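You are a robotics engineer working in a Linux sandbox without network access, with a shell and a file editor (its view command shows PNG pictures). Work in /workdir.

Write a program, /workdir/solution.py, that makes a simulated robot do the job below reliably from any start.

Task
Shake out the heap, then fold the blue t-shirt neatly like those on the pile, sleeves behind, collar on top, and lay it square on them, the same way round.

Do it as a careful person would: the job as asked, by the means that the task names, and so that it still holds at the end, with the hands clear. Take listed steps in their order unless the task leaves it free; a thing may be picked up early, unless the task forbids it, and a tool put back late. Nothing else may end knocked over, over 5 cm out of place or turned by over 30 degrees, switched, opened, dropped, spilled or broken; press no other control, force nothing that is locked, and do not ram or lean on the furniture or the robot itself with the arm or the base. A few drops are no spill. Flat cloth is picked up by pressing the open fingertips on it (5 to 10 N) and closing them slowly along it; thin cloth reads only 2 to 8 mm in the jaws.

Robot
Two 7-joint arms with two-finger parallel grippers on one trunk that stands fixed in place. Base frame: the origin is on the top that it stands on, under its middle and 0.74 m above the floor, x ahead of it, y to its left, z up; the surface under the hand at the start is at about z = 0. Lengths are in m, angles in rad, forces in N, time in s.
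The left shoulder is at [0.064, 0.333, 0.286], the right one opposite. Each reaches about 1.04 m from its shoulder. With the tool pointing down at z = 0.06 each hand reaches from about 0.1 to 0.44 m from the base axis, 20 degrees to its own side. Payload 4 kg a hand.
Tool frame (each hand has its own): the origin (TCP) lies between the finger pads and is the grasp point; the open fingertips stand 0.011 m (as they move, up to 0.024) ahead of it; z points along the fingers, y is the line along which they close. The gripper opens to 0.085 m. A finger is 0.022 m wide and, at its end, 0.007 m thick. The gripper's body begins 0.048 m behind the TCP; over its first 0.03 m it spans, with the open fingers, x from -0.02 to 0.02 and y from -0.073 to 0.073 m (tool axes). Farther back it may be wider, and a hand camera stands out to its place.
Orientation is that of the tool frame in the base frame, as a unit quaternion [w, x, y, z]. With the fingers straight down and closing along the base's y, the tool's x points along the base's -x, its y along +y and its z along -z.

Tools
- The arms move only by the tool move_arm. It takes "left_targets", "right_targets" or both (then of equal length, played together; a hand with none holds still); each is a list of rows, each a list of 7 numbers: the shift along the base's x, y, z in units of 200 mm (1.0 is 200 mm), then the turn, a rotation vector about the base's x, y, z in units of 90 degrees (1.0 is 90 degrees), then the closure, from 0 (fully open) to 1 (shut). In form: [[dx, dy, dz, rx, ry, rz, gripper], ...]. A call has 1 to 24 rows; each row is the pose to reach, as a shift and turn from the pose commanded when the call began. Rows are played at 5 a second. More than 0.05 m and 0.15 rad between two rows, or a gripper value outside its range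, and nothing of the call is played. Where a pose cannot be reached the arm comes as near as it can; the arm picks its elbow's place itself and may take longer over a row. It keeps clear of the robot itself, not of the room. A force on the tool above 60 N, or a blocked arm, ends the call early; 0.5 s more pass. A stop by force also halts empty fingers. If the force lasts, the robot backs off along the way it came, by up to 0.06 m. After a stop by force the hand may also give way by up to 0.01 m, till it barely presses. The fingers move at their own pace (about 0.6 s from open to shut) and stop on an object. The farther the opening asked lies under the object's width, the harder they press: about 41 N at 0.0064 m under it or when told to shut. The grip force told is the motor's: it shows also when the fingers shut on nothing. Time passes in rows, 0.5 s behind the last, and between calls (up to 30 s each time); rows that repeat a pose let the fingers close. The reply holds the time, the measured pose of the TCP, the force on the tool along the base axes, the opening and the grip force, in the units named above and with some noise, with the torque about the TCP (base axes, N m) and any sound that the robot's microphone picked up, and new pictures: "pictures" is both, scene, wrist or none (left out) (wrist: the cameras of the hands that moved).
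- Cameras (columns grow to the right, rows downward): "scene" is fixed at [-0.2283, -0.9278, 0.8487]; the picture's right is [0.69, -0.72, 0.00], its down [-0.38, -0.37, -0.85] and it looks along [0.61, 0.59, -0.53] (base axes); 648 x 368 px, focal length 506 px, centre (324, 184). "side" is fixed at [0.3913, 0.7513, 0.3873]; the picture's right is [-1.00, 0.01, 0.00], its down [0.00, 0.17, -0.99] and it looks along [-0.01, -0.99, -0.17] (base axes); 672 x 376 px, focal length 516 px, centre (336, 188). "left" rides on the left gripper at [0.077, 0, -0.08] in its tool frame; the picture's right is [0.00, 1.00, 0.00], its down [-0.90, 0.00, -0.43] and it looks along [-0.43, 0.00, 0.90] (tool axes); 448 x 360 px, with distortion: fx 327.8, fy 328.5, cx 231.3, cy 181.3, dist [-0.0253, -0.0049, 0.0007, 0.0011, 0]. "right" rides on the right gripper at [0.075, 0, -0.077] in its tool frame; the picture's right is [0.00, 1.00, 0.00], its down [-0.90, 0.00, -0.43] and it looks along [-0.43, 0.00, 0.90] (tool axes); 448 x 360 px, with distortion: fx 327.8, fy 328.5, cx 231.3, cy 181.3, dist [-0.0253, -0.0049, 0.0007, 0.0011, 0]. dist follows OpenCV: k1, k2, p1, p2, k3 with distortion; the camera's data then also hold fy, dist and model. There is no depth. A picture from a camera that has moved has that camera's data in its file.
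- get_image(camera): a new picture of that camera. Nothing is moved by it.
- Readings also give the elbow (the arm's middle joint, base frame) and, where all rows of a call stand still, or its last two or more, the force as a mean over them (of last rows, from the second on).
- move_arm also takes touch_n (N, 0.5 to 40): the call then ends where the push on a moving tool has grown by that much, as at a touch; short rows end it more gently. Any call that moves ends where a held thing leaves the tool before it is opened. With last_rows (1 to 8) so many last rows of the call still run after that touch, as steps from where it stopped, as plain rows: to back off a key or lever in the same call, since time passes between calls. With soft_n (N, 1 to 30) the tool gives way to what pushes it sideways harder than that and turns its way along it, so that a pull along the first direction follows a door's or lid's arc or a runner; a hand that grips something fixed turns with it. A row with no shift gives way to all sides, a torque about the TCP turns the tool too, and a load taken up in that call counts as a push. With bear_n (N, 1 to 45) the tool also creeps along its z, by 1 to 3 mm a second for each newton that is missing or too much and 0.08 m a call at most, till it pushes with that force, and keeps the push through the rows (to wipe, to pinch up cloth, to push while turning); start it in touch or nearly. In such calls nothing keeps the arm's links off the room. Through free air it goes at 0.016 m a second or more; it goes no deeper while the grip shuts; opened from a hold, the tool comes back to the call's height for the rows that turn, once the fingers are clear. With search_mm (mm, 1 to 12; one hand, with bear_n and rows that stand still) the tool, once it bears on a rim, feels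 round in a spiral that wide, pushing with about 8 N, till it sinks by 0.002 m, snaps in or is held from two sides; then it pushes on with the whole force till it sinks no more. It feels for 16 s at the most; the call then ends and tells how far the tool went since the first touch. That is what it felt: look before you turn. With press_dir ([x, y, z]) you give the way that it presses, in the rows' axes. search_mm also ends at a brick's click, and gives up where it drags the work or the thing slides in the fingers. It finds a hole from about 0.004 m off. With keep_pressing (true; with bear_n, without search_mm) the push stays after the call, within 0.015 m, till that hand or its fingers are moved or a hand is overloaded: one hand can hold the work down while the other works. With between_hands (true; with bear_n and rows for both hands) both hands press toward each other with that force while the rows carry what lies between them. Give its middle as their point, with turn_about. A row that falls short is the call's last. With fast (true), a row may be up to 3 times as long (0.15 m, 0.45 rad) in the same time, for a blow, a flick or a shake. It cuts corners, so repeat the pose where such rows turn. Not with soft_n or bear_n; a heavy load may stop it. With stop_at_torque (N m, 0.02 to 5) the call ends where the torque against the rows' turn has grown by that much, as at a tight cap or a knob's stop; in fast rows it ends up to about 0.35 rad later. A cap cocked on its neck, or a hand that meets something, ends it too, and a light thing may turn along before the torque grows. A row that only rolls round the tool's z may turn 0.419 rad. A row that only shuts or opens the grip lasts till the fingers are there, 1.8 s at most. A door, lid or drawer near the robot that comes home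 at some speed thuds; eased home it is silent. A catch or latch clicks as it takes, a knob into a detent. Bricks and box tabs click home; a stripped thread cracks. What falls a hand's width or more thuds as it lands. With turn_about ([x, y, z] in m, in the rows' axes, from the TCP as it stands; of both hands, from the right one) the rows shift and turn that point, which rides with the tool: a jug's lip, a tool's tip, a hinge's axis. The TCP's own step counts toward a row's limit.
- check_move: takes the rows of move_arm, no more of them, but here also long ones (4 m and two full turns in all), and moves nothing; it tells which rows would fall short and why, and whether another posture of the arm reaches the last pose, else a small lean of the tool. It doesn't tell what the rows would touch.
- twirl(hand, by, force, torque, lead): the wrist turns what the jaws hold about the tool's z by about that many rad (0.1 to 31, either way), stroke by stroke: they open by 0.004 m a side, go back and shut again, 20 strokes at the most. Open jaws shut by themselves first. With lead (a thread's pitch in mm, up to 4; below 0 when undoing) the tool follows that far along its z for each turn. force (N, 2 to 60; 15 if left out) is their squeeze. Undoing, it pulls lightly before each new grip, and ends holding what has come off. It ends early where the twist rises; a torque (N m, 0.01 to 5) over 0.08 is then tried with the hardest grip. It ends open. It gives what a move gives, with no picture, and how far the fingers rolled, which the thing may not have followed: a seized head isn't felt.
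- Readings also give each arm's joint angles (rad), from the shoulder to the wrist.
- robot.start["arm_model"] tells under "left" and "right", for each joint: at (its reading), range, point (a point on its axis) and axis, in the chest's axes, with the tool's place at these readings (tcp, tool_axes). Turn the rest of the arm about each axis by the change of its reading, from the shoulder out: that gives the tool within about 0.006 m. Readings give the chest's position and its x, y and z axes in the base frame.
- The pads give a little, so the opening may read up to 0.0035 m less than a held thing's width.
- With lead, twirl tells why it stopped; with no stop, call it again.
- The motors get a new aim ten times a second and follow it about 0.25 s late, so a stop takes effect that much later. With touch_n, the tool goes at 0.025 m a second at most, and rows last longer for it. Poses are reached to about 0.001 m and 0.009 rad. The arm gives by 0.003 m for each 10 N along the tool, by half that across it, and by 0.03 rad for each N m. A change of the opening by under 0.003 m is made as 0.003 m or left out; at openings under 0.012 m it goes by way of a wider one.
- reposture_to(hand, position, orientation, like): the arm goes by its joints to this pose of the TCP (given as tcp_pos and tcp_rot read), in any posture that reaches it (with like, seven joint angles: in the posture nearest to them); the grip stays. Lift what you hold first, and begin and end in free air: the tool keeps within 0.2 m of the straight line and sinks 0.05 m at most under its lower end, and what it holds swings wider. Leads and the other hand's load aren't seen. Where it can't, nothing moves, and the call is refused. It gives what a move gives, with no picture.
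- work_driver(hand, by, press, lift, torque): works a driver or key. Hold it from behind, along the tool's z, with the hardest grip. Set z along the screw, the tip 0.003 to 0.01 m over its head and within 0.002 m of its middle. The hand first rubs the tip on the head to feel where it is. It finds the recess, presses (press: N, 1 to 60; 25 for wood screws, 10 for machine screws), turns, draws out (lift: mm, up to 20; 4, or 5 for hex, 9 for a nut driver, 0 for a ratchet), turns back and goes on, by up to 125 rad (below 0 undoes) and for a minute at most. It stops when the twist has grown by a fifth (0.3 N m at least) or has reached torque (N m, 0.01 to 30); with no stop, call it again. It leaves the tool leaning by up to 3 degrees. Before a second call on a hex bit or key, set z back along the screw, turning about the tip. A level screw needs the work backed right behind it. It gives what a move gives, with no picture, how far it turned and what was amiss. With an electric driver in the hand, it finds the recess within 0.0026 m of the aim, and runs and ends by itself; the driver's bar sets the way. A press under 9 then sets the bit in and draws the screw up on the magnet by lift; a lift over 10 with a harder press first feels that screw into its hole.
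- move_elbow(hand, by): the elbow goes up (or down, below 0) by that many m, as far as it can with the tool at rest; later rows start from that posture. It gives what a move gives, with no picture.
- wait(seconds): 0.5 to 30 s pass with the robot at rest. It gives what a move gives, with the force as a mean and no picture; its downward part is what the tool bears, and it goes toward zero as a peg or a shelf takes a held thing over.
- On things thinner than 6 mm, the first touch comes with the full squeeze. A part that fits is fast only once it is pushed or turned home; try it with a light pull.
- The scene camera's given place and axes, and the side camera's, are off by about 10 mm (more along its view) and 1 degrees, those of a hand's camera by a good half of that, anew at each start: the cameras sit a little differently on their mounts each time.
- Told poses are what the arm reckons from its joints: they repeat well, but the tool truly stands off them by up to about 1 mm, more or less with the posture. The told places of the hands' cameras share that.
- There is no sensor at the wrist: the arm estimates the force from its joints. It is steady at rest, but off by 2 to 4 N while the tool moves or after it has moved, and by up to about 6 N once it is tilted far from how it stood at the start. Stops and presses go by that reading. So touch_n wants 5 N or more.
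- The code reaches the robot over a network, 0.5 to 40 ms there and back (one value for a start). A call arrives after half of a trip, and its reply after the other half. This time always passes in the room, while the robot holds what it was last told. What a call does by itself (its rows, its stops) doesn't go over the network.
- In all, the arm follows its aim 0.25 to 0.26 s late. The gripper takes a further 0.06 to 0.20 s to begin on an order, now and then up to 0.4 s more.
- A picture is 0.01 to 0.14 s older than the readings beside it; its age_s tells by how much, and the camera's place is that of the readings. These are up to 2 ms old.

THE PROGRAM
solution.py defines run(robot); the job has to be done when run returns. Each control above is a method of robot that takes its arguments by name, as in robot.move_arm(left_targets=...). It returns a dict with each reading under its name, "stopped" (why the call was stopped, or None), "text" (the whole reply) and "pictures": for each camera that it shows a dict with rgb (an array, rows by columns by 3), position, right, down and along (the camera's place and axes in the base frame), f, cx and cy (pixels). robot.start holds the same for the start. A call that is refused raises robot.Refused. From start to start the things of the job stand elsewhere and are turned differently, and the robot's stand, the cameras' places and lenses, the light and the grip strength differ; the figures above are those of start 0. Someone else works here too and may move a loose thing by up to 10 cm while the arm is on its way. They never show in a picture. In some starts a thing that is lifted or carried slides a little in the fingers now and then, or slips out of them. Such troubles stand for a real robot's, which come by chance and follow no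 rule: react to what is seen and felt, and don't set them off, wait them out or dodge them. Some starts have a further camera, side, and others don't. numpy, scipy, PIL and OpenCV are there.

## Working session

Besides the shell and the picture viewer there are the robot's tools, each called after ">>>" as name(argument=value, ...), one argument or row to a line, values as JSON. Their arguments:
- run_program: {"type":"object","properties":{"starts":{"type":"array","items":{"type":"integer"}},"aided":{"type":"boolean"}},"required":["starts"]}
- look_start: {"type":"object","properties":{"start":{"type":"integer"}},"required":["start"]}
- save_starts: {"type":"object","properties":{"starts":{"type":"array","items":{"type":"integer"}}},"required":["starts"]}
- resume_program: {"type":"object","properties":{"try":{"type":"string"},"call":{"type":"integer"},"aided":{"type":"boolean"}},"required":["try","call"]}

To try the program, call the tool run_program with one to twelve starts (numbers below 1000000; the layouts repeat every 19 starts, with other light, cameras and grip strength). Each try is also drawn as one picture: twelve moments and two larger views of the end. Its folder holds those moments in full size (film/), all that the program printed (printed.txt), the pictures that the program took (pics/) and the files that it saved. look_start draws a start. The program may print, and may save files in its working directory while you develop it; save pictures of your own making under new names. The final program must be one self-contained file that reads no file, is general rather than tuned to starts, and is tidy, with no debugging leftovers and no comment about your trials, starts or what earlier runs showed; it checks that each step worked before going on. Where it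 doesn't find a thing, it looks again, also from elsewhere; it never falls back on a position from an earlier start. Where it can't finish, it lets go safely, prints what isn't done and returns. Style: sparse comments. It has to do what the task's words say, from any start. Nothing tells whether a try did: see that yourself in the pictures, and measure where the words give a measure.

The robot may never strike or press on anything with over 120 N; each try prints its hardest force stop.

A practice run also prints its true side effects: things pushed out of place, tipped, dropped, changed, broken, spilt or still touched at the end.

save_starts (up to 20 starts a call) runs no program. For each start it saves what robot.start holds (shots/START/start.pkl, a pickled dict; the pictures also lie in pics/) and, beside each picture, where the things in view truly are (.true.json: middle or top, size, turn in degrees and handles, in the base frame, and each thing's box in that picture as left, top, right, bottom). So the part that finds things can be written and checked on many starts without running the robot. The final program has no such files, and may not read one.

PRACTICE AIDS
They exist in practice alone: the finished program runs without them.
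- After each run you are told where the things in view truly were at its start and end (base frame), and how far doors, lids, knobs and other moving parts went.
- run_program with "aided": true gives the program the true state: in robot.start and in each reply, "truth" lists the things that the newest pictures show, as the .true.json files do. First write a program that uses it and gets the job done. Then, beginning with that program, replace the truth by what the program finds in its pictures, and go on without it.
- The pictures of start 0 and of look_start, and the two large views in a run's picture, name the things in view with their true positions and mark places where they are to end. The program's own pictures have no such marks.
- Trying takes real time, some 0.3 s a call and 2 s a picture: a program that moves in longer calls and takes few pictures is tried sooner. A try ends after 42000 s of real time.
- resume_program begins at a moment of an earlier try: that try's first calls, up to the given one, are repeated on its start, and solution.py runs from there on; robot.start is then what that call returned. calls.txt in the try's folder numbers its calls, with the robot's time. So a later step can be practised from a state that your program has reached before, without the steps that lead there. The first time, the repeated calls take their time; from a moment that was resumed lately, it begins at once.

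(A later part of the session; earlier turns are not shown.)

```bash
cd /workdir && ls && wc -l src/*.py e8.py && cat mk.sh && ls runs | tail -30
```

```text
e1.py
e2.py
e3.py
e4.py
e5.py
e5b.py
e6.py
e7.py
e8.py
fake.py
geo.py
kin.py
lib0.py
load.txt
mk.sh
mk0.sh
mont.py
old_arms.py
pics
runs
shots
show.py
solution.py
src
start0
t1.py
t10.py
t11.py
t12.py
t13.py
t14.py
t2.py
t3.py
t4.py
t5.py
t6.py
t7.py
t8.py
t9.py
v
walls.pkl
   58 src/00_head.py
  134 src/10_view.py
  401 src/20_arms.py
   58 src/30_eye.py
   31 src/dev.py
  182 e8.py
  864 total
cat src/[0-3]*.py src/dev.py "$@" > solution.py
006_start57
006_start76
006_start95
007_start19
008_start38
009_start190
009_start191
009_start192
009_start194
009_start197
009_start209
009_start213
009_start228
009_start247
009_start266
009_start285
009_start304
010_start0
011_start193
011_start197
011_start211
011_start212
011_start232
011_start323
011_start342
011_start361
011_start380
011_start399
011_start418
011_start437
```

```bash
cd /workdir && cat src/00_head.py src/10_view.py src/20_arms.py
```

```text
"""Shake out a heaped t-shirt, fold it and lay it on the pile."""
import contextlib
import itertools
from dataclasses import dataclass, replace

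import cv2
import numpy as np
from scipy import ndimage, optimize
from scipy.spatial.transform import Rotation

HANDS = ('left', 'right')
DEG = np.pi / 180


class GiveUp(Exception):
    """The job cannot be finished."""


class Blocked(Exception):
    """A move cannot be planned, or was stopped on its way."""


def other(hand):
    return HANDS[1 - HANDS.index(hand)]


def unit(angle):
    return np.stack([np.cos(angle), np.sin(angle)], -1)


def across(v):
    return np.stack([-v[..., 1], v[..., 0]], -1)


def bearing(v):
    return np.arctan2(v[..., 1], v[..., 0])


def wrap(angle):
    return (angle + np.pi) % (2 * np.pi) - np.pi


def length(v):
    return np.linalg.norm(v, axis=-1)


def direction(v):
    return v / np.maximum(length(v), 1e-9)[..., None]


def dot(a, b):
    return (a * b).sum(-1)


def at_height(xy, z):
    xy = np.asarray(xy, float)
    return np.concatenate([xy, np.broadcast_to(z, xy.shape[:-1])[..., None]], -1)


# ---------------------------------------------------------------- pictures

class Grid:
    """A raster over the table: columns along x, rows along y."""

    def __init__(self, low, high, cell):
        self.low, self.cell = np.asarray(low, float), cell
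        self.shape = tuple(np.ceil((np.asarray(high) - low) / cell).astype(int)[::-1])
        rows, columns = np.indices(self.shape)
        self.xy = self.low + cell * np.stack([columns, rows], -1)

    @classmethod
    def around(cls, centre, radius, cell):
        return cls(np.asarray(centre) - radius, np.asarray(centre) + radius, cell)

    def pixel(self, xy):
        return (np.asarray(xy) - self.low) / self.cell

    def place(self, pixel):
        return self.low + self.cell * np.asarray(pixel, float)

    def read(self, image, xy, outside=0.0):
        pixel = self.pixel(xy)
        flat = pixel.reshape(-1, 2).T[::-1]
        values = ndimage.map_coordinates(image, flat, output=float, order=1, cval=outside)
        return values.reshape(pixel.shape[:-1])

    def fill(self, *polygons):
        image = np.zeros(self.shape, np.uint8)
        for polygon in polygons:
            cv2.fillPoly(image, [np.round(self.pixel(polygon) * 8).astype(np.int32)], 1, shift=3)
        return image > 0

    def distance(self, mask):
        """Signed distance to the mask in metres, negative inside it."""
        outer, inner = (cv2.distanceTransform(m.astype(np.uint8), cv2.DIST_L2, 5) for m in (~mask, mask))
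        return np.clip((outer - inner + np.where(mask, 0.5, -0.5)) * self.cell, -1, 1)


class View:
    """A picture with its camera."""

    def __init__(self, picture):
        self.rgb = np.asarray(picture['rgb'])
        self.told = (np.array(picture['position'], float),
                     np.array([picture[k] for k in ('right', 'down', 'along')], float))
        self.position, self.axes = self.told
        self.focal = np.array([picture['f'], picture.get('fy', picture['f'])])
        self.centre = np.array([picture['cx'], picture['cy']])
        self.dist = np.array(picture.get('dist', np.zeros(5)), float)
        self.clear = np.ones(self.rgb.shape[:2], np.uint8)

    def correct(self, mount):
        """Apply a shift and turn of the camera on its mount."""
        position, axes = self.told
        self.position = position + mount[:3] @ axes
        self.axes = Rotation.from_rotvec(mount[3:6]).as_matrix() @ axes
        return self

    def project(self, points):
        local = (points - self.position) @ self.axes.T
        depth = np.maximum(local[..., 2], 1e-3)
        x, y = np.clip(local[..., 0] / depth, -1.5, 1.5), np.clip(local[..., 1] / depth, -1.5, 1.5)
        k1, k2, p1, p2, k3 = self.dist
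        r2 = x * x + y * y
        scale = 1 + r2 * (k1 + r2 * (k2 + r2 * k3))
        bent = np.stack([x * scale + 2 * p1 * x * y + p2 * (r2 + 2 * x * x),
                         y * scale + p1 * (r2 + 2 * y * y) + 2 * p2 * x * y], -1)
        return np.where(local[..., 2:] > 0.01, bent * self.focal + self.centre, -1e3)

    def rays(self, pixels):
        flat = ((np.asarray(pixels, float) - self.centre) / self.focal).reshape(-1, 1, 2)
        ideal = cv2.undistortPoints(flat, np.eye(3), self.dist).reshape(np.shape(pixels))
        return direction(at_height(ideal, 1.0) @ self.axes)

    def hide_fingers(self):
        """Mask the dark fingers that reach in from the lower edge."""
        rgb = cv2.GaussianBlur(self.rgb, (0, 0), 1).astype(float)
        level = np.percentile(rgb.max(-1), 75)
        dark = (rgb.max(-1) < 0.5 * level) & (rgb[..., 2] - rgb[..., 0] < 0.25 * rgb[..., 2] + 3)
        height, width = dark.shape
        dark[:int(0.55 * height)] = False
        for half in (slice(0, width // 2), slice(width // 2, width)):
            labels, _ = ndimage.label(cv2.morphologyEx(dark[:, half].astype(np.uint8), cv2.MORPH_OPEN,
                                                       np.ones((5, 5))))
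            finger = np.isin(labels, labels[-1][labels[-1] > 0])
            if finger.any():
                hull = cv2.convexHull(np.argwhere(finger)[:, ::-1] + [half.start, 0])
                cv2.fillPoly(self.clear, [hull], 0)
        self.clear = cv2.erode(self.clear, np.ones((13, 13)))
        return self

    def hide_spheres(self, centres, radii):
        depths = (centres - self.position) @ self.axes[2]
        for pixel, depth, radius in zip(self.project(centres), depths, radii):
            if depth > radius:
                size = self.focal[0] * radius / depth * np.hypot(1, length((pixel - self.centre) / self.focal))
                cv2.circle(self.clear, tuple(pixel.astype(int)), int(size) + 2, 0, -1)
        return self

    def from_above(self, grid, z=0.0):
        """The picture laid on the plane at height z, and where it is valid."""
        pixels = self.project(at_height(grid.xy, z)).astype(np.float32)
        image = cv2.remap(self.rgb, pixels, None, cv2.INTER_CUBIC, borderMode=cv2.BORDER_REPLICATE)
        return image.astype(np.float32), cv2.remap(self.clear, pixels, None, cv2.INTER_NEAREST) > 0


def blueness(rgb):
    return (0.5 * (rgb[..., 1] + rgb[..., 2]) - rgb[..., 0]) / (rgb.max(-1) + 12.0)


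def find_wall(views, bases):
    """The wall as (normal, offset): the longest dark line in the table's plane."""
    grid = Grid((-0.5, -1.0), (1.1, 1.0), 0.003)
    angles = np.arange(0, 360, 0.5) * DEG
    votes = np.zeros((len(angles), 400))
    for view in views:
        image, valid = view.from_above(grid)
        shade = np.log(image.mean(-1) + 5)
        depth = cv2.morphologyEx(cv2.GaussianBlur(shade, (0, 0), 0.7), cv2.MORPH_BLACKHAT, np.ones((7, 7)))
        usable = cv2.erode((valid & (blueness(image) < 0.15)).astype(np.uint8), np.ones((7, 7))) > 0
        line = usable & (depth > 0.06)
        weights, points = np.minimum(depth[line], 0.3), grid.xy[line]
        for k, normal in enumerate(unit(angles)):
            bins = np.clip(np.round(points @ normal / grid.cell).astype(int), 0, 399)
            votes[k] += np.bincount(bins, weights, 400)
    votes[:, [0, -1]] = 0
    votes = ndimage.gaussian_filter1d(votes, 2, axis=1)
    offsets = np.arange(400) * grid.cell
    votes[offsets < (unit(angles) @ bases.T).max(1, keepdims=True) + 0.06] = 0
    k, j = np.unravel_index(votes.argmax(), votes.shape)
    return (unit(angles[k]), offsets[j]) if votes[k, j] > 5 else None

# ---------------------------------------------------------------- arms
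# A pose is [x, y, z, yaw, pitch, roll, opening]. The place is that of the fingertips, yaw is the
# bearing of the camera's side of the hand, and pitch leans the wrist toward that side.

WIDEST = 0.085
HAND_SPHERES = np.array([
    [0, 0, -0.26, 0.047], [0, 0, -0.21, 0.047], [0, 0, -0.16, 0.047], [0.055, 0, -0.16, 0.033],
    [0, 0, -0.11, 0.042], [0.083, 0, -0.09, 0.028], [-0.05, 0, -0.1, 0.022],
    [0, 0.038, -0.06, 0.026], [0, -0.038, -0.06, 0.026], [0, 0.008, -0.005, 0.014], [0, -0.008, -0.005, 0.014]])
SPREAD = np.array([0, 0, 0, 0, 0, 0, 0, 0.12, -0.12, 0.5, -0.5])
RADII = np.concatenate([[0.06, 0.065, 0.075, 0.065, 0.055, 0.055], HAND_SPHERES[:, 3]])
MARGIN = 0.012
TOLERABLE = 4.0
TILTS = np.vstack([[0, 0], 14 * DEG * unit(np.arange(4) * 90 * DEG), 28 * DEG * unit(np.arange(8) * 45 * DEG)])


def tip_length(opening):
    return 0.024 - 0.013 * (opening / WIDEST) ** 2.6


def tool_axes(pose):
    cy, cp, cr = np.moveaxis(np.cos(pose[..., 3:6]), -1, 0)
    sy, sp, sr = np.moveaxis(np.sin(pose[..., 3:6]), -1, 0)
    return np.stack([cy * cp, sy * cp, -sp,
                     sy * cr - cy * sp * sr, -sy * sp * sr - cy * cr, -cp * sr,
                     -cy * sp * cr - sy * sr, cy * sr - sy * sp * cr, -cp * cr], -1).reshape(cy.shape + (3, 3))


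def tool_point(pose):
    return pose[..., :3] - tip_length(pose[..., 6:]) * tool_axes(pose)[..., 2, :]


def make_poses(xy, z, closing, lean=(0.0, 0.0), opening=0.0):
    """Poses whose jaws close along the bearing `closing`, the wrist leaning along the vector `lean`."""
    xy, lean = np.asarray(xy, float), np.asarray(lean, float)
    yaw = np.asarray(closing) + np.pi / 2
    parts = xy[..., 0], xy[..., 1], z, yaw, dot(lean, unit(yaw)), dot(lean, unit(np.asarray(closing))), opening
    return np.stack(np.broadcast_arrays(*parts), -1)


def raised(pose, by, opening=None):
    pose = pose + np.multiply.outer(by, np.eye(7)[2])
    if opening is not None:
        pose[..., 6] = opening
    return pose


def efforts(path):
    """How many plain rows each step of a path takes."""
    turns = Rotation.from_matrix(tool_axes(path))
    return np.maximum(length(np.diff(tool_point(path), axis=0)) / 0.047, (turns[1:].inv() * turns[:-1]).magnitude() / 0.142)


def excess(value):
    return (np.maximum(value, 0) / 0.003) ** 2


def soften(strain):
    return 2 * np.sqrt(strain + 1) - 2


class Arm:
    """One arm, reckoned with its elbow up."""

    def __init__(self, start, hand):
        model = start['arm_model'][hand]
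        points = np.array(model['point']) @ np.array(start['chest axes']) + start['chest position']
        self.base = points[0, :2]
        self.shoulder = np.append(self.base, points[1, 2])
        self.upper, self.fore = length(points[3] - points[1]), length(points[5] - points[3])
        self.hand = length(np.array(model['tcp']) - model['point'][5])
        self.sense = np.sign(model['axis'][0][2])
        self.limits = np.array(model['range'])[:, 1]

    def skeleton(self, pose):
        axes = tool_axes(pose)
        tcp = pose[..., :3] - tip_length(pose[..., 6:]) * axes[..., 2, :]
        wrist = tcp - self.hand * axes[..., 2, :]
        span = length(wrist - self.shoulder)[..., None]
        along = (wrist - self.shoulder) / span
        out = np.minimum((span ** 2 + self.upper ** 2 - self.fore ** 2) / (2 * span), self.upper)
        up = direction(np.eye(3)[2] - along * along[..., 2:])
        return axes, tcp, wrist, self.shoulder + out * along + np.sqrt(self.upper ** 2 - out ** 2) * up

    def azimuth(self, pose):
        return bearing(self.skeleton(pose)[2][..., :2] - self.base)

    def body(self, pose):
        """Centres of the spheres that cover the arm, and how far it is beyond its joints' limits."""
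        axes, tcp, wrist, elbow = self.skeleton(pose)
        local = HAND_SPHERES[:, :3] + (SPREAD * pose[..., 6:])[..., None] * np.eye(3)[1]
        links = [elbow + k * (self.shoulder - elbow) for k in (0.55, 0.25)] + \
                [elbow + k * (wrist - elbow) for k in (0, 0.33, 0.66, 1)]
        centres = np.concatenate([np.stack(links, -2), tcp[..., None, :] + local @ axes], -2)
        span, azimuth = length(wrist - self.shoulder), bearing(wrist[..., :2] - self.base)
        bend = np.arccos(np.clip(dot(direction(wrist - elbow), axes[..., 2, :]), -1, 1))
        beyond = (0.262 - span, span - (self.upper + self.fore - 0.02), 0.16 - length(wrist[..., :2] - self.base),
                  0.1 * (bend - self.limits[5] + 0.1), 0.1 * (np.abs(azimuth) - self.limits[0] + 0.04),
                  0.1 * (np.abs(pose[..., 3] - azimuth) - self.limits[6] + 0.25))
        return centres, sum(map(excess, beyond))

    def joints(self, pose):
        axes, _, wrist, elbow = self.skeleton(pose)
        azimuth = self.azimuth(pose)
        slopes = [np.arctan2(v[:2] @ unit(azimuth), v[2]) for v in (elbow - self.shoulder, wrist - elbow, axes[2])]
        return np.array([self.sense * azimuth, slopes[0], 0, wrap(slopes[1] - slopes[0]), 0,
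                         wrap(slopes[2] - slopes[1]), self.sense * (pose[3] - azimuth)])

    def untwisted(self, poses):
        return poses - np.eye(7)[3] * 2 * np.pi * np.round(np.mean(poses[..., 3] - self.azimuth(poses)) / (2 * np.pi))

    def polar(self, pose):
        offset, azimuth = pose[:2] - self.base, self.azimuth(pose)
        return np.array([azimuth + wrap(bearing(offset) - azimuth), length(offset), *pose[2:]])

    def cartesian(self, polar):
        return np.concatenate([self.base + polar[..., 1:2] * unit(polar[..., 0]), polar[..., 2:]], -1)


@dataclass
class Plan:
    paths: np.ndarray
    hands: tuple
    strain: float
    cost: float

    @property
    def feasible(self):
        return self.strain < TOLERABLE

    def part(self, frames):
        return {hand: self.paths[HANDS.index(hand), frames] for hand in self.hands}


class Planner:
    """Keeps the arms off the wall, the things on the table and each other."""

    def __init__(self, start):
        self.arms = {hand: Arm(start, hand) for hand in HANDS}
        self.wall = None
        # Upright cylinders [x, y, radius, top]: the arms' columns, then the mast between them.
        self.posts = np.array([[*arm.base, 0.05, 0.34] for arm in self.arms.values()] +
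                              [[0, 0, 0.052, 0.06], [0.045, 0, 0.04, 0.11], [-0.025, 0, 0.04, 0.25], [-0.085, 0, 0.055, 1.0]])
        self.rest = {}

    def alone(self, hand, poses):
        centres, strain = self.arms[hand].body(poses)
        radii = RADII + MARGIN
        strain = strain + excess(centres[..., :2] @ self.wall[0] + radii - self.wall[1]).sum(-1)
        strain = strain + excess(RADII[6:-2] + 0.005 - centres[..., 6:-2, 2]).sum(-1)
        x, y, z = np.moveaxis(centres[..., 2:, None, :], -1, 0)
        beside = np.hypot(x - self.posts[:, 0], y - self.posts[:, 1]) - self.posts[:, 2]
        gaps = np.maximum(beside, z - self.posts[:, 3]).min(-1)
        return centres, strain + excess(np.minimum(radii[2:], 0.062) - gaps).sum(-1)

    def together(self, paths):
        (left, first), (right, second) = (self.alone(hand, path) for hand, path in zip(HANDS, paths))
        squares = dot(left, left)[..., None] + dot(right, right)[..., None, :] - 2 * left @ np.swapaxes(right, -1, -2)
        gaps = np.sqrt(np.maximum(squares, 0)) - RADII - RADII[:, None]
        return first + second + excess(MARGIN + 0.008 - gaps).sum((-1, -2))

    def relax(self, paths, slack, hands, stiffness=4.0):
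        """Bend both arms' paths, as far as their slack allows, till they keep clear."""
        free = np.argwhere(slack.any(1))
        probes = np.zeros((2, len(free) + 1, 1, 7))
        probes[free[:, 0], np.arange(len(free)) + 1, 0, free[:, 1]] = 1e-5
        scale = slack / np.maximum(slack.max(1, keepdims=True), 1e-9)

        def cost(flat):
            bends = flat.reshape(slack.shape)
            strains = self.together((paths + bends * slack)[:, None] + probes)
            slope = np.zeros(slack.shape)
            slope[free[:, 0], :, free[:, 1]] = (strains[1:] - strains[0]) / 1e-5
            steps = np.diff(bends * scale, axis=1)
            slope = slope * slack + 2 * bends - 2 * stiffness * scale * np.diff(steps, axis=1, prepend=0, append=0)
            return strains[0].sum() + (bends ** 2).sum() + stiffness * (steps ** 2).sum(), slope.ravel()

        result = optimize.minimize(cost, np.zeros(slack.size), jac=True, method='L-BFGS-B',
                                   options=dict(maxfun=90, ftol=1e-4))
        paths = paths + result.x.reshape(slack.shape) * slack
        return Plan(paths, tuple(hands), self.together(paths).max(), result.fun / paths.shape[1])

    def grips(self, hand, track):
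        """The two ways round in which a hand can follow a track."""
        flipped = track * [1, 1, 1, 1, -1, -1, 1] + np.eye(7)[3] * np.pi
        return np.array([self.arms[hand].untwisted(poses) for poses in (track, flipped)])

    def sketch(self, tracks, hands=None):
        """Ways to share one or two tracks between the hands, as (rough cost, paths, hands), best first."""
        frames = np.arange(len(tracks[0]))
        tilts = np.zeros((len(TILTS), 1, len(frames), 7))
        tilts[..., 4:6] = TILTS[:, None, None]
        tilts[:, :, 0, 5] = 0
        ways = {}
        for hand in hands or HANDS:
            poses = np.concatenate([self.grips(hand, track) for track in tracks])
            price = dot(tilts, tilts) / (12 * DEG) ** 2
            best = (soften(self.alone(hand, poses + tilts)[1]) + price).argmin(0)
            ways[hand] = list(zip(poses, poses + tilts[best, 0, frames], price[best, 0, frames].mean(1)))
        options = []
        for chosen in [hands] if hands else itertools.permutations(HANDS, len(tracks)):
            lists = [ways[hand][2 * chosen.index(hand):][:2] if hand in chosen else
                     [(np.tile(self.rest[hand], (len(frames), 1)),) * 2 + (0,)] for hand in HANDS]
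            options += [(*map(np.array, zip(*pair)), chosen) for pair in itertools.product(*lists)]
        strains = soften(self.together(np.stack([option[1] for option in options], 1))).mean(1)
        return sorted(((strain + prices.sum(), paths, chosen)
                       for strain, (paths, _, prices, chosen) in zip(strains, options)), key=lambda option: option[0])

    def plan(self, tracks, hands=None, tries=3):
        """Paths along one or two tracks, which begin at a pinch."""
        plans = []
        for _, paths, chosen in self.sketch(tracks, hands)[:tries]:
            slack = np.zeros(paths.shape)
            for hand in chosen:
                slack[HANDS.index(hand), :, 3:6] = 12 * DEG
                slack[HANDS.index(hand), 0, 3:6] = 8 * DEG, 10 * DEG, 0
            plans.append(self.relax(paths, slack, chosen))
            if plans[-1].cost < 0.3:
                break
        return min(plans, key=lambda plan: plan.cost)

    def route(self, starts, ends):
        """A way through free air for both hands, from random trees grown at its two ends."""
        arms, random = list(self.arms.values()), np.random.default_rng(0)
        first, last = (np.array([arm.polar(pose) for arm, pose in zip(arms, pair)]) for pair in (starts, ends))
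        allowed = TOLERABLE / 2 + 1.5 * self.together(np.stack([starts, ends], 1)).max()

        def poses(states):
            return np.array([arm.cartesian(states[..., k, :]) for k, arm in enumerate(arms)])

        def far(a, b):
            return length((a - b) * [0.5, 1, 1, 0.2, 0.35, 0.35, 0]).max(-1)

        def free(a, b):
            return self.together(poses(np.linspace(a, b, 32))).max(0) < allowed

        def extent(way):
            return sum(map(far, way, way[1:]))

        trees, ways = ([[first]], [[last]]), [[first, last]] if free(first, last) else []
        for spread in np.linspace(0.3, 1.3, 50):
            if len(ways) > 25 or ways and min(map(extent, ways)) < (1 + spread) * far(first, last) + 0.1:
                break
            shares = np.clip(random.uniform(-0.5, 1.5, (80, 2, 1)) + random.normal(0, spread / 4, (80, 2, 7)), 0, 1)
            vias = first + shares * (last - first) + spread * random.normal(0, [0.35, 0.08, 0.06, 0.4, 0.2, 0.2, 0], (80, 2, 7))
            vias[..., 2] = np.maximum(vias[..., 2], np.minimum(first, last)[:, 2])
            vias = vias[(self.together(poses(vias)) < TOLERABLE / 4) & (vias[..., 1] > 0.12).all(1)][:40]
            if not len(vias):
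                continue
            links = []
            for tree in trees:
                tips = np.array([chain[-1] for chain in tree])
                nearest = far(vias[:, None], tips).argmin(1)
                links.append([tree[k] + [via] if good else None for k, via, good in zip(nearest, vias, free(tips[nearest], vias))])
                tree.extend(filter(None, links[-1]))
            ways += [out + back[-2::-1] for out, back in zip(*links) if out and back]
        if not ways:
            raise Blocked('no free way')
        way = min(ways, key=extent)
        return poses(np.concatenate([np.linspace(a, b, int(far(a, b) / 0.01) + 2)[1:] for a, b in zip(way, way[1:])]))

    def choose_rests(self, work):
        """Poses in which each hand waits, out of the camera's sight of the work."""
        for hand, arm in self.arms.items():
            toward = bearing(work - arm.base)
            turn, radius, z, pitch = (a.ravel() for a in np.meshgrid(
                np.arange(-70, 71, 10) * DEG, (0.22, 0.27, 0.32), (0.25, 0.33, 0.41), (-0.3, 0, 0.3)))
            xy = arm.base + radius[:, None] * unit(toward + turn)
            poses = np.column_stack([xy, z, toward + turn, pitch, 0 * z, 0 * z])
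            centres, strain = self.alone(hand, poses)
            nearness = np.maximum(0.46 - 0.4 * np.minimum(centres[..., 2], 0.5) - length(centres[..., :2] - work), 0).max(-1)
            room = np.maximum((centres[..., :2] @ self.wall[0] + RADII).max(-1) + 0.05 - self.wall[1], 0)
            between = np.maximum(0.42 - length(xy - self.arms[other(hand)].base), 0)
            self.rest[hand] = poses[np.argmin(strain + 30 * (nearness + room + between) + 2 * np.abs(turn) + np.abs(pitch) - 3 * radius)]


class Body:
    """Drives the robot and keeps the poses that it was last told."""

    def __init__(self, robot):
        self.robot, self.reading = robot, robot.start
        self.planner = Planner(robot.start)
        self.pose = {}
        for hand, arm in self.planner.arms.items():
            yaw = bearing(robot.start[hand + '_tcp_pos'][:2] - arm.base) + arm.sense * robot.start[hand + '_joint angles'][6]
            self.pose[hand] = self.measured(hand, yaw, self.width(hand))

    def width(self, hand):
        return float(np.clip(self.reading[hand + '_grip_width'], 0, WIDEST))

    def measured(self, hand, near_yaw, opening):
        turn = Rotation.from_quat(np.roll(self.reading[hand + '_tcp_rot'], -1))
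        tips = self.reading[hand + '_tcp_pos'] + turn.apply([0, 0, tip_length(opening)])
        yaw, pitch, roll = (turn * Rotation.from_euler('x', np.pi)).as_euler('ZYX')
        return np.array([*tips, near_yaw + wrap(yaw - near_yaw), pitch, roll, opening])

    def play(self, paths, fast=False, smooth=False, **options):
        """Move hands through poses, together; tell why they stopped, if they did."""
        paths = {hand: np.vstack([self.pose[hand], path]) for hand, path in paths.items()}
        steps = np.max([efforts(path) for path in paths.values()], 0) / (3 if fast else 1) + 1e-6
        if smooth:
            total = np.append(0, np.cumsum(steps))
            clock = np.interp(np.linspace(0, total[-1], int(total[-1] * 1.02) + 2)[1:], total, np.arange(len(total)))
        else:
            clock = np.concatenate([k + np.arange(1, n + 1) / n for k, n in enumerate(np.ceil(steps * 1.02))])
        rows = {hand: np.column_stack([np.interp(clock, np.arange(len(path)), c) for c in path.T])
                for hand, path in paths.items()}
        if fast:
            options['fast'] = True
        first = 0
        while first < len(clock):
            count = min(self.safe_rows(hand, poses[first:first + 24]) for hand, poses in rows.items())
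            batch = {hand: poses[first:first + count] for hand, poses in rows.items()}
            self.reading = self.robot.move_arm(**{hand + '_targets': self.targets(hand, poses)
                                                  for hand, poses in batch.items()}, **options)
            trouble = self.reading['stopped'] or ('out of reach' if 'out of reach' in self.reading['text'] else None)
            for hand, poses in batch.items():
                self.pose[hand] = self.measured(hand, poses[-1, 3], poses[-1, 6]) if trouble else poses[-1]
            if trouble:
                return trouble
            first += count
            if first < len(clock):
                for hand in paths:
                    self.straighten(hand, 0.06, free=smooth)
        return None

    def drift(self, hand):
        return self.reading[hand + '_elbow'] - self.planner.arms[hand].skeleton(self.pose[hand])[3]

    def safe_rows(self, hand, poses):
        """Twisting the hand swings the elbow aside: how many rows can go before it is set right."""
        arm, (normal, offset) = self.planner.arms[hand], self.planner.wall
        twist = np.abs(poses[:, 3] - arm.azimuth(poses) - self.pose[hand][3] + arm.azimuth(self.pose[hand]))
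        room = offset - 0.075 - (arm.skeleton(poses)[3] + self.drift(hand))[:, :2] @ normal
        beyond = 0.125 * twist > np.clip(room, 0.04, 0.13)
        return max(beyond.argmax(), 1) if beyond.any() else len(poses)

    def targets(self, hand, poses):
        turns = Rotation.from_matrix(np.swapaxes(tool_axes(poses), 1, 2) @ tool_axes(self.pose[hand]))
        return np.column_stack([(tool_point(poses) - tool_point(self.pose[hand])) / 0.2,
                                turns.as_rotvec() / (np.pi / 2), np.clip(1 - poses[:, 6] / WIDEST, 0, 1)]).tolist()

    def move(self, paths, **options):
        trouble = self.play(paths, **options)
        if trouble:
            raise Blocked(trouble)

    def travel(self, goals):
        """Go through free air; a hand with no goal goes to its rest."""
        starts = np.array([self.pose[hand] for hand in HANDS])
        ends = np.array([goals.get(hand, self.planner.rest[hand]) for hand in HANDS])
        self.move(dict(zip(HANDS, self.planner.route(starts, ends))), smooth=True)
        for hand in HANDS:
            self.straighten(hand, 0.045, free=True)

    def straighten(self, hand, limit, free):
        """Bring an elbow that has drifted aside back up; an empty hand may go by its joints."""
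        twisted = np.abs(self.planner.arms[hand].joints(self.pose[hand]) - self.reading[hand + '_joint angles'])
        if free and twisted[[2, 6]].max() > 0.7:
            self.reposture(hand)
        if length(self.drift(hand)) > limit:
            self.reading = self.robot.move_elbow(hand=hand, by=0.2)

    def reposture(self, hand):
        pose = self.pose[hand]
        quaternion = np.roll(Rotation.from_matrix(tool_axes(pose).T).as_quat(), 1)
        with contextlib.suppress(self.robot.Refused):
            self.reading = self.robot.reposture_to(
                hand=hand, position=tool_point(pose).tolist(), orientation=quaternion.tolist(),
                like=self.planner.arms[hand].joints(pose).tolist())

    def pinch(self, plan, hover=0.1, press=None):
        """Come down on the cloth and close the fingers along it; tell what each hand then holds."""
        first, second = plan.part(0), plan.part(1)
        for hand in plan.hands:
            second[hand][3:6] = first[hand][3:6]
            for pose in first[hand], second[hand]:
                pose[2] += 0.009 * abs(np.sin(pose[4]))
        self.travel({hand: raised(pose, hover) for hand, pose in first.items()})
        if press:
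            self.move({hand: raised(pose, 0.02) for hand, pose in first.items()})
            self.play({hand: raised(pose, np.array([0.01, -0.004])) for hand, pose in first.items()}, touch_n=press)
            for hand in plan.hands:
                first[hand][2] = second[hand][2] = self.pose[hand][2]
        else:
            self.move({hand: raised(pose, np.array([0.018, 0])) for hand, pose in first.items()})
        self.move(second)
        return [self.width(hand) for hand in plan.hands]

    def let_go(self, hands, opening):
        """Open the fingers and draw back along them."""
        self.move({hand: raised(self.pose[hand], 0.002 + opening / 2 * abs(np.sin(self.pose[hand][5])), opening) for hand in hands})
        self.withdraw(hands)

    def withdraw(self, hands):
        paths = {}
        for hand in hands:
            clear = self.pose[hand] - np.append(0.03 * tool_axes(self.pose[hand])[2], np.zeros(4))
            paths[hand] = raised(clear, np.array([0.01, 0.055]))
        self.move(paths)
```

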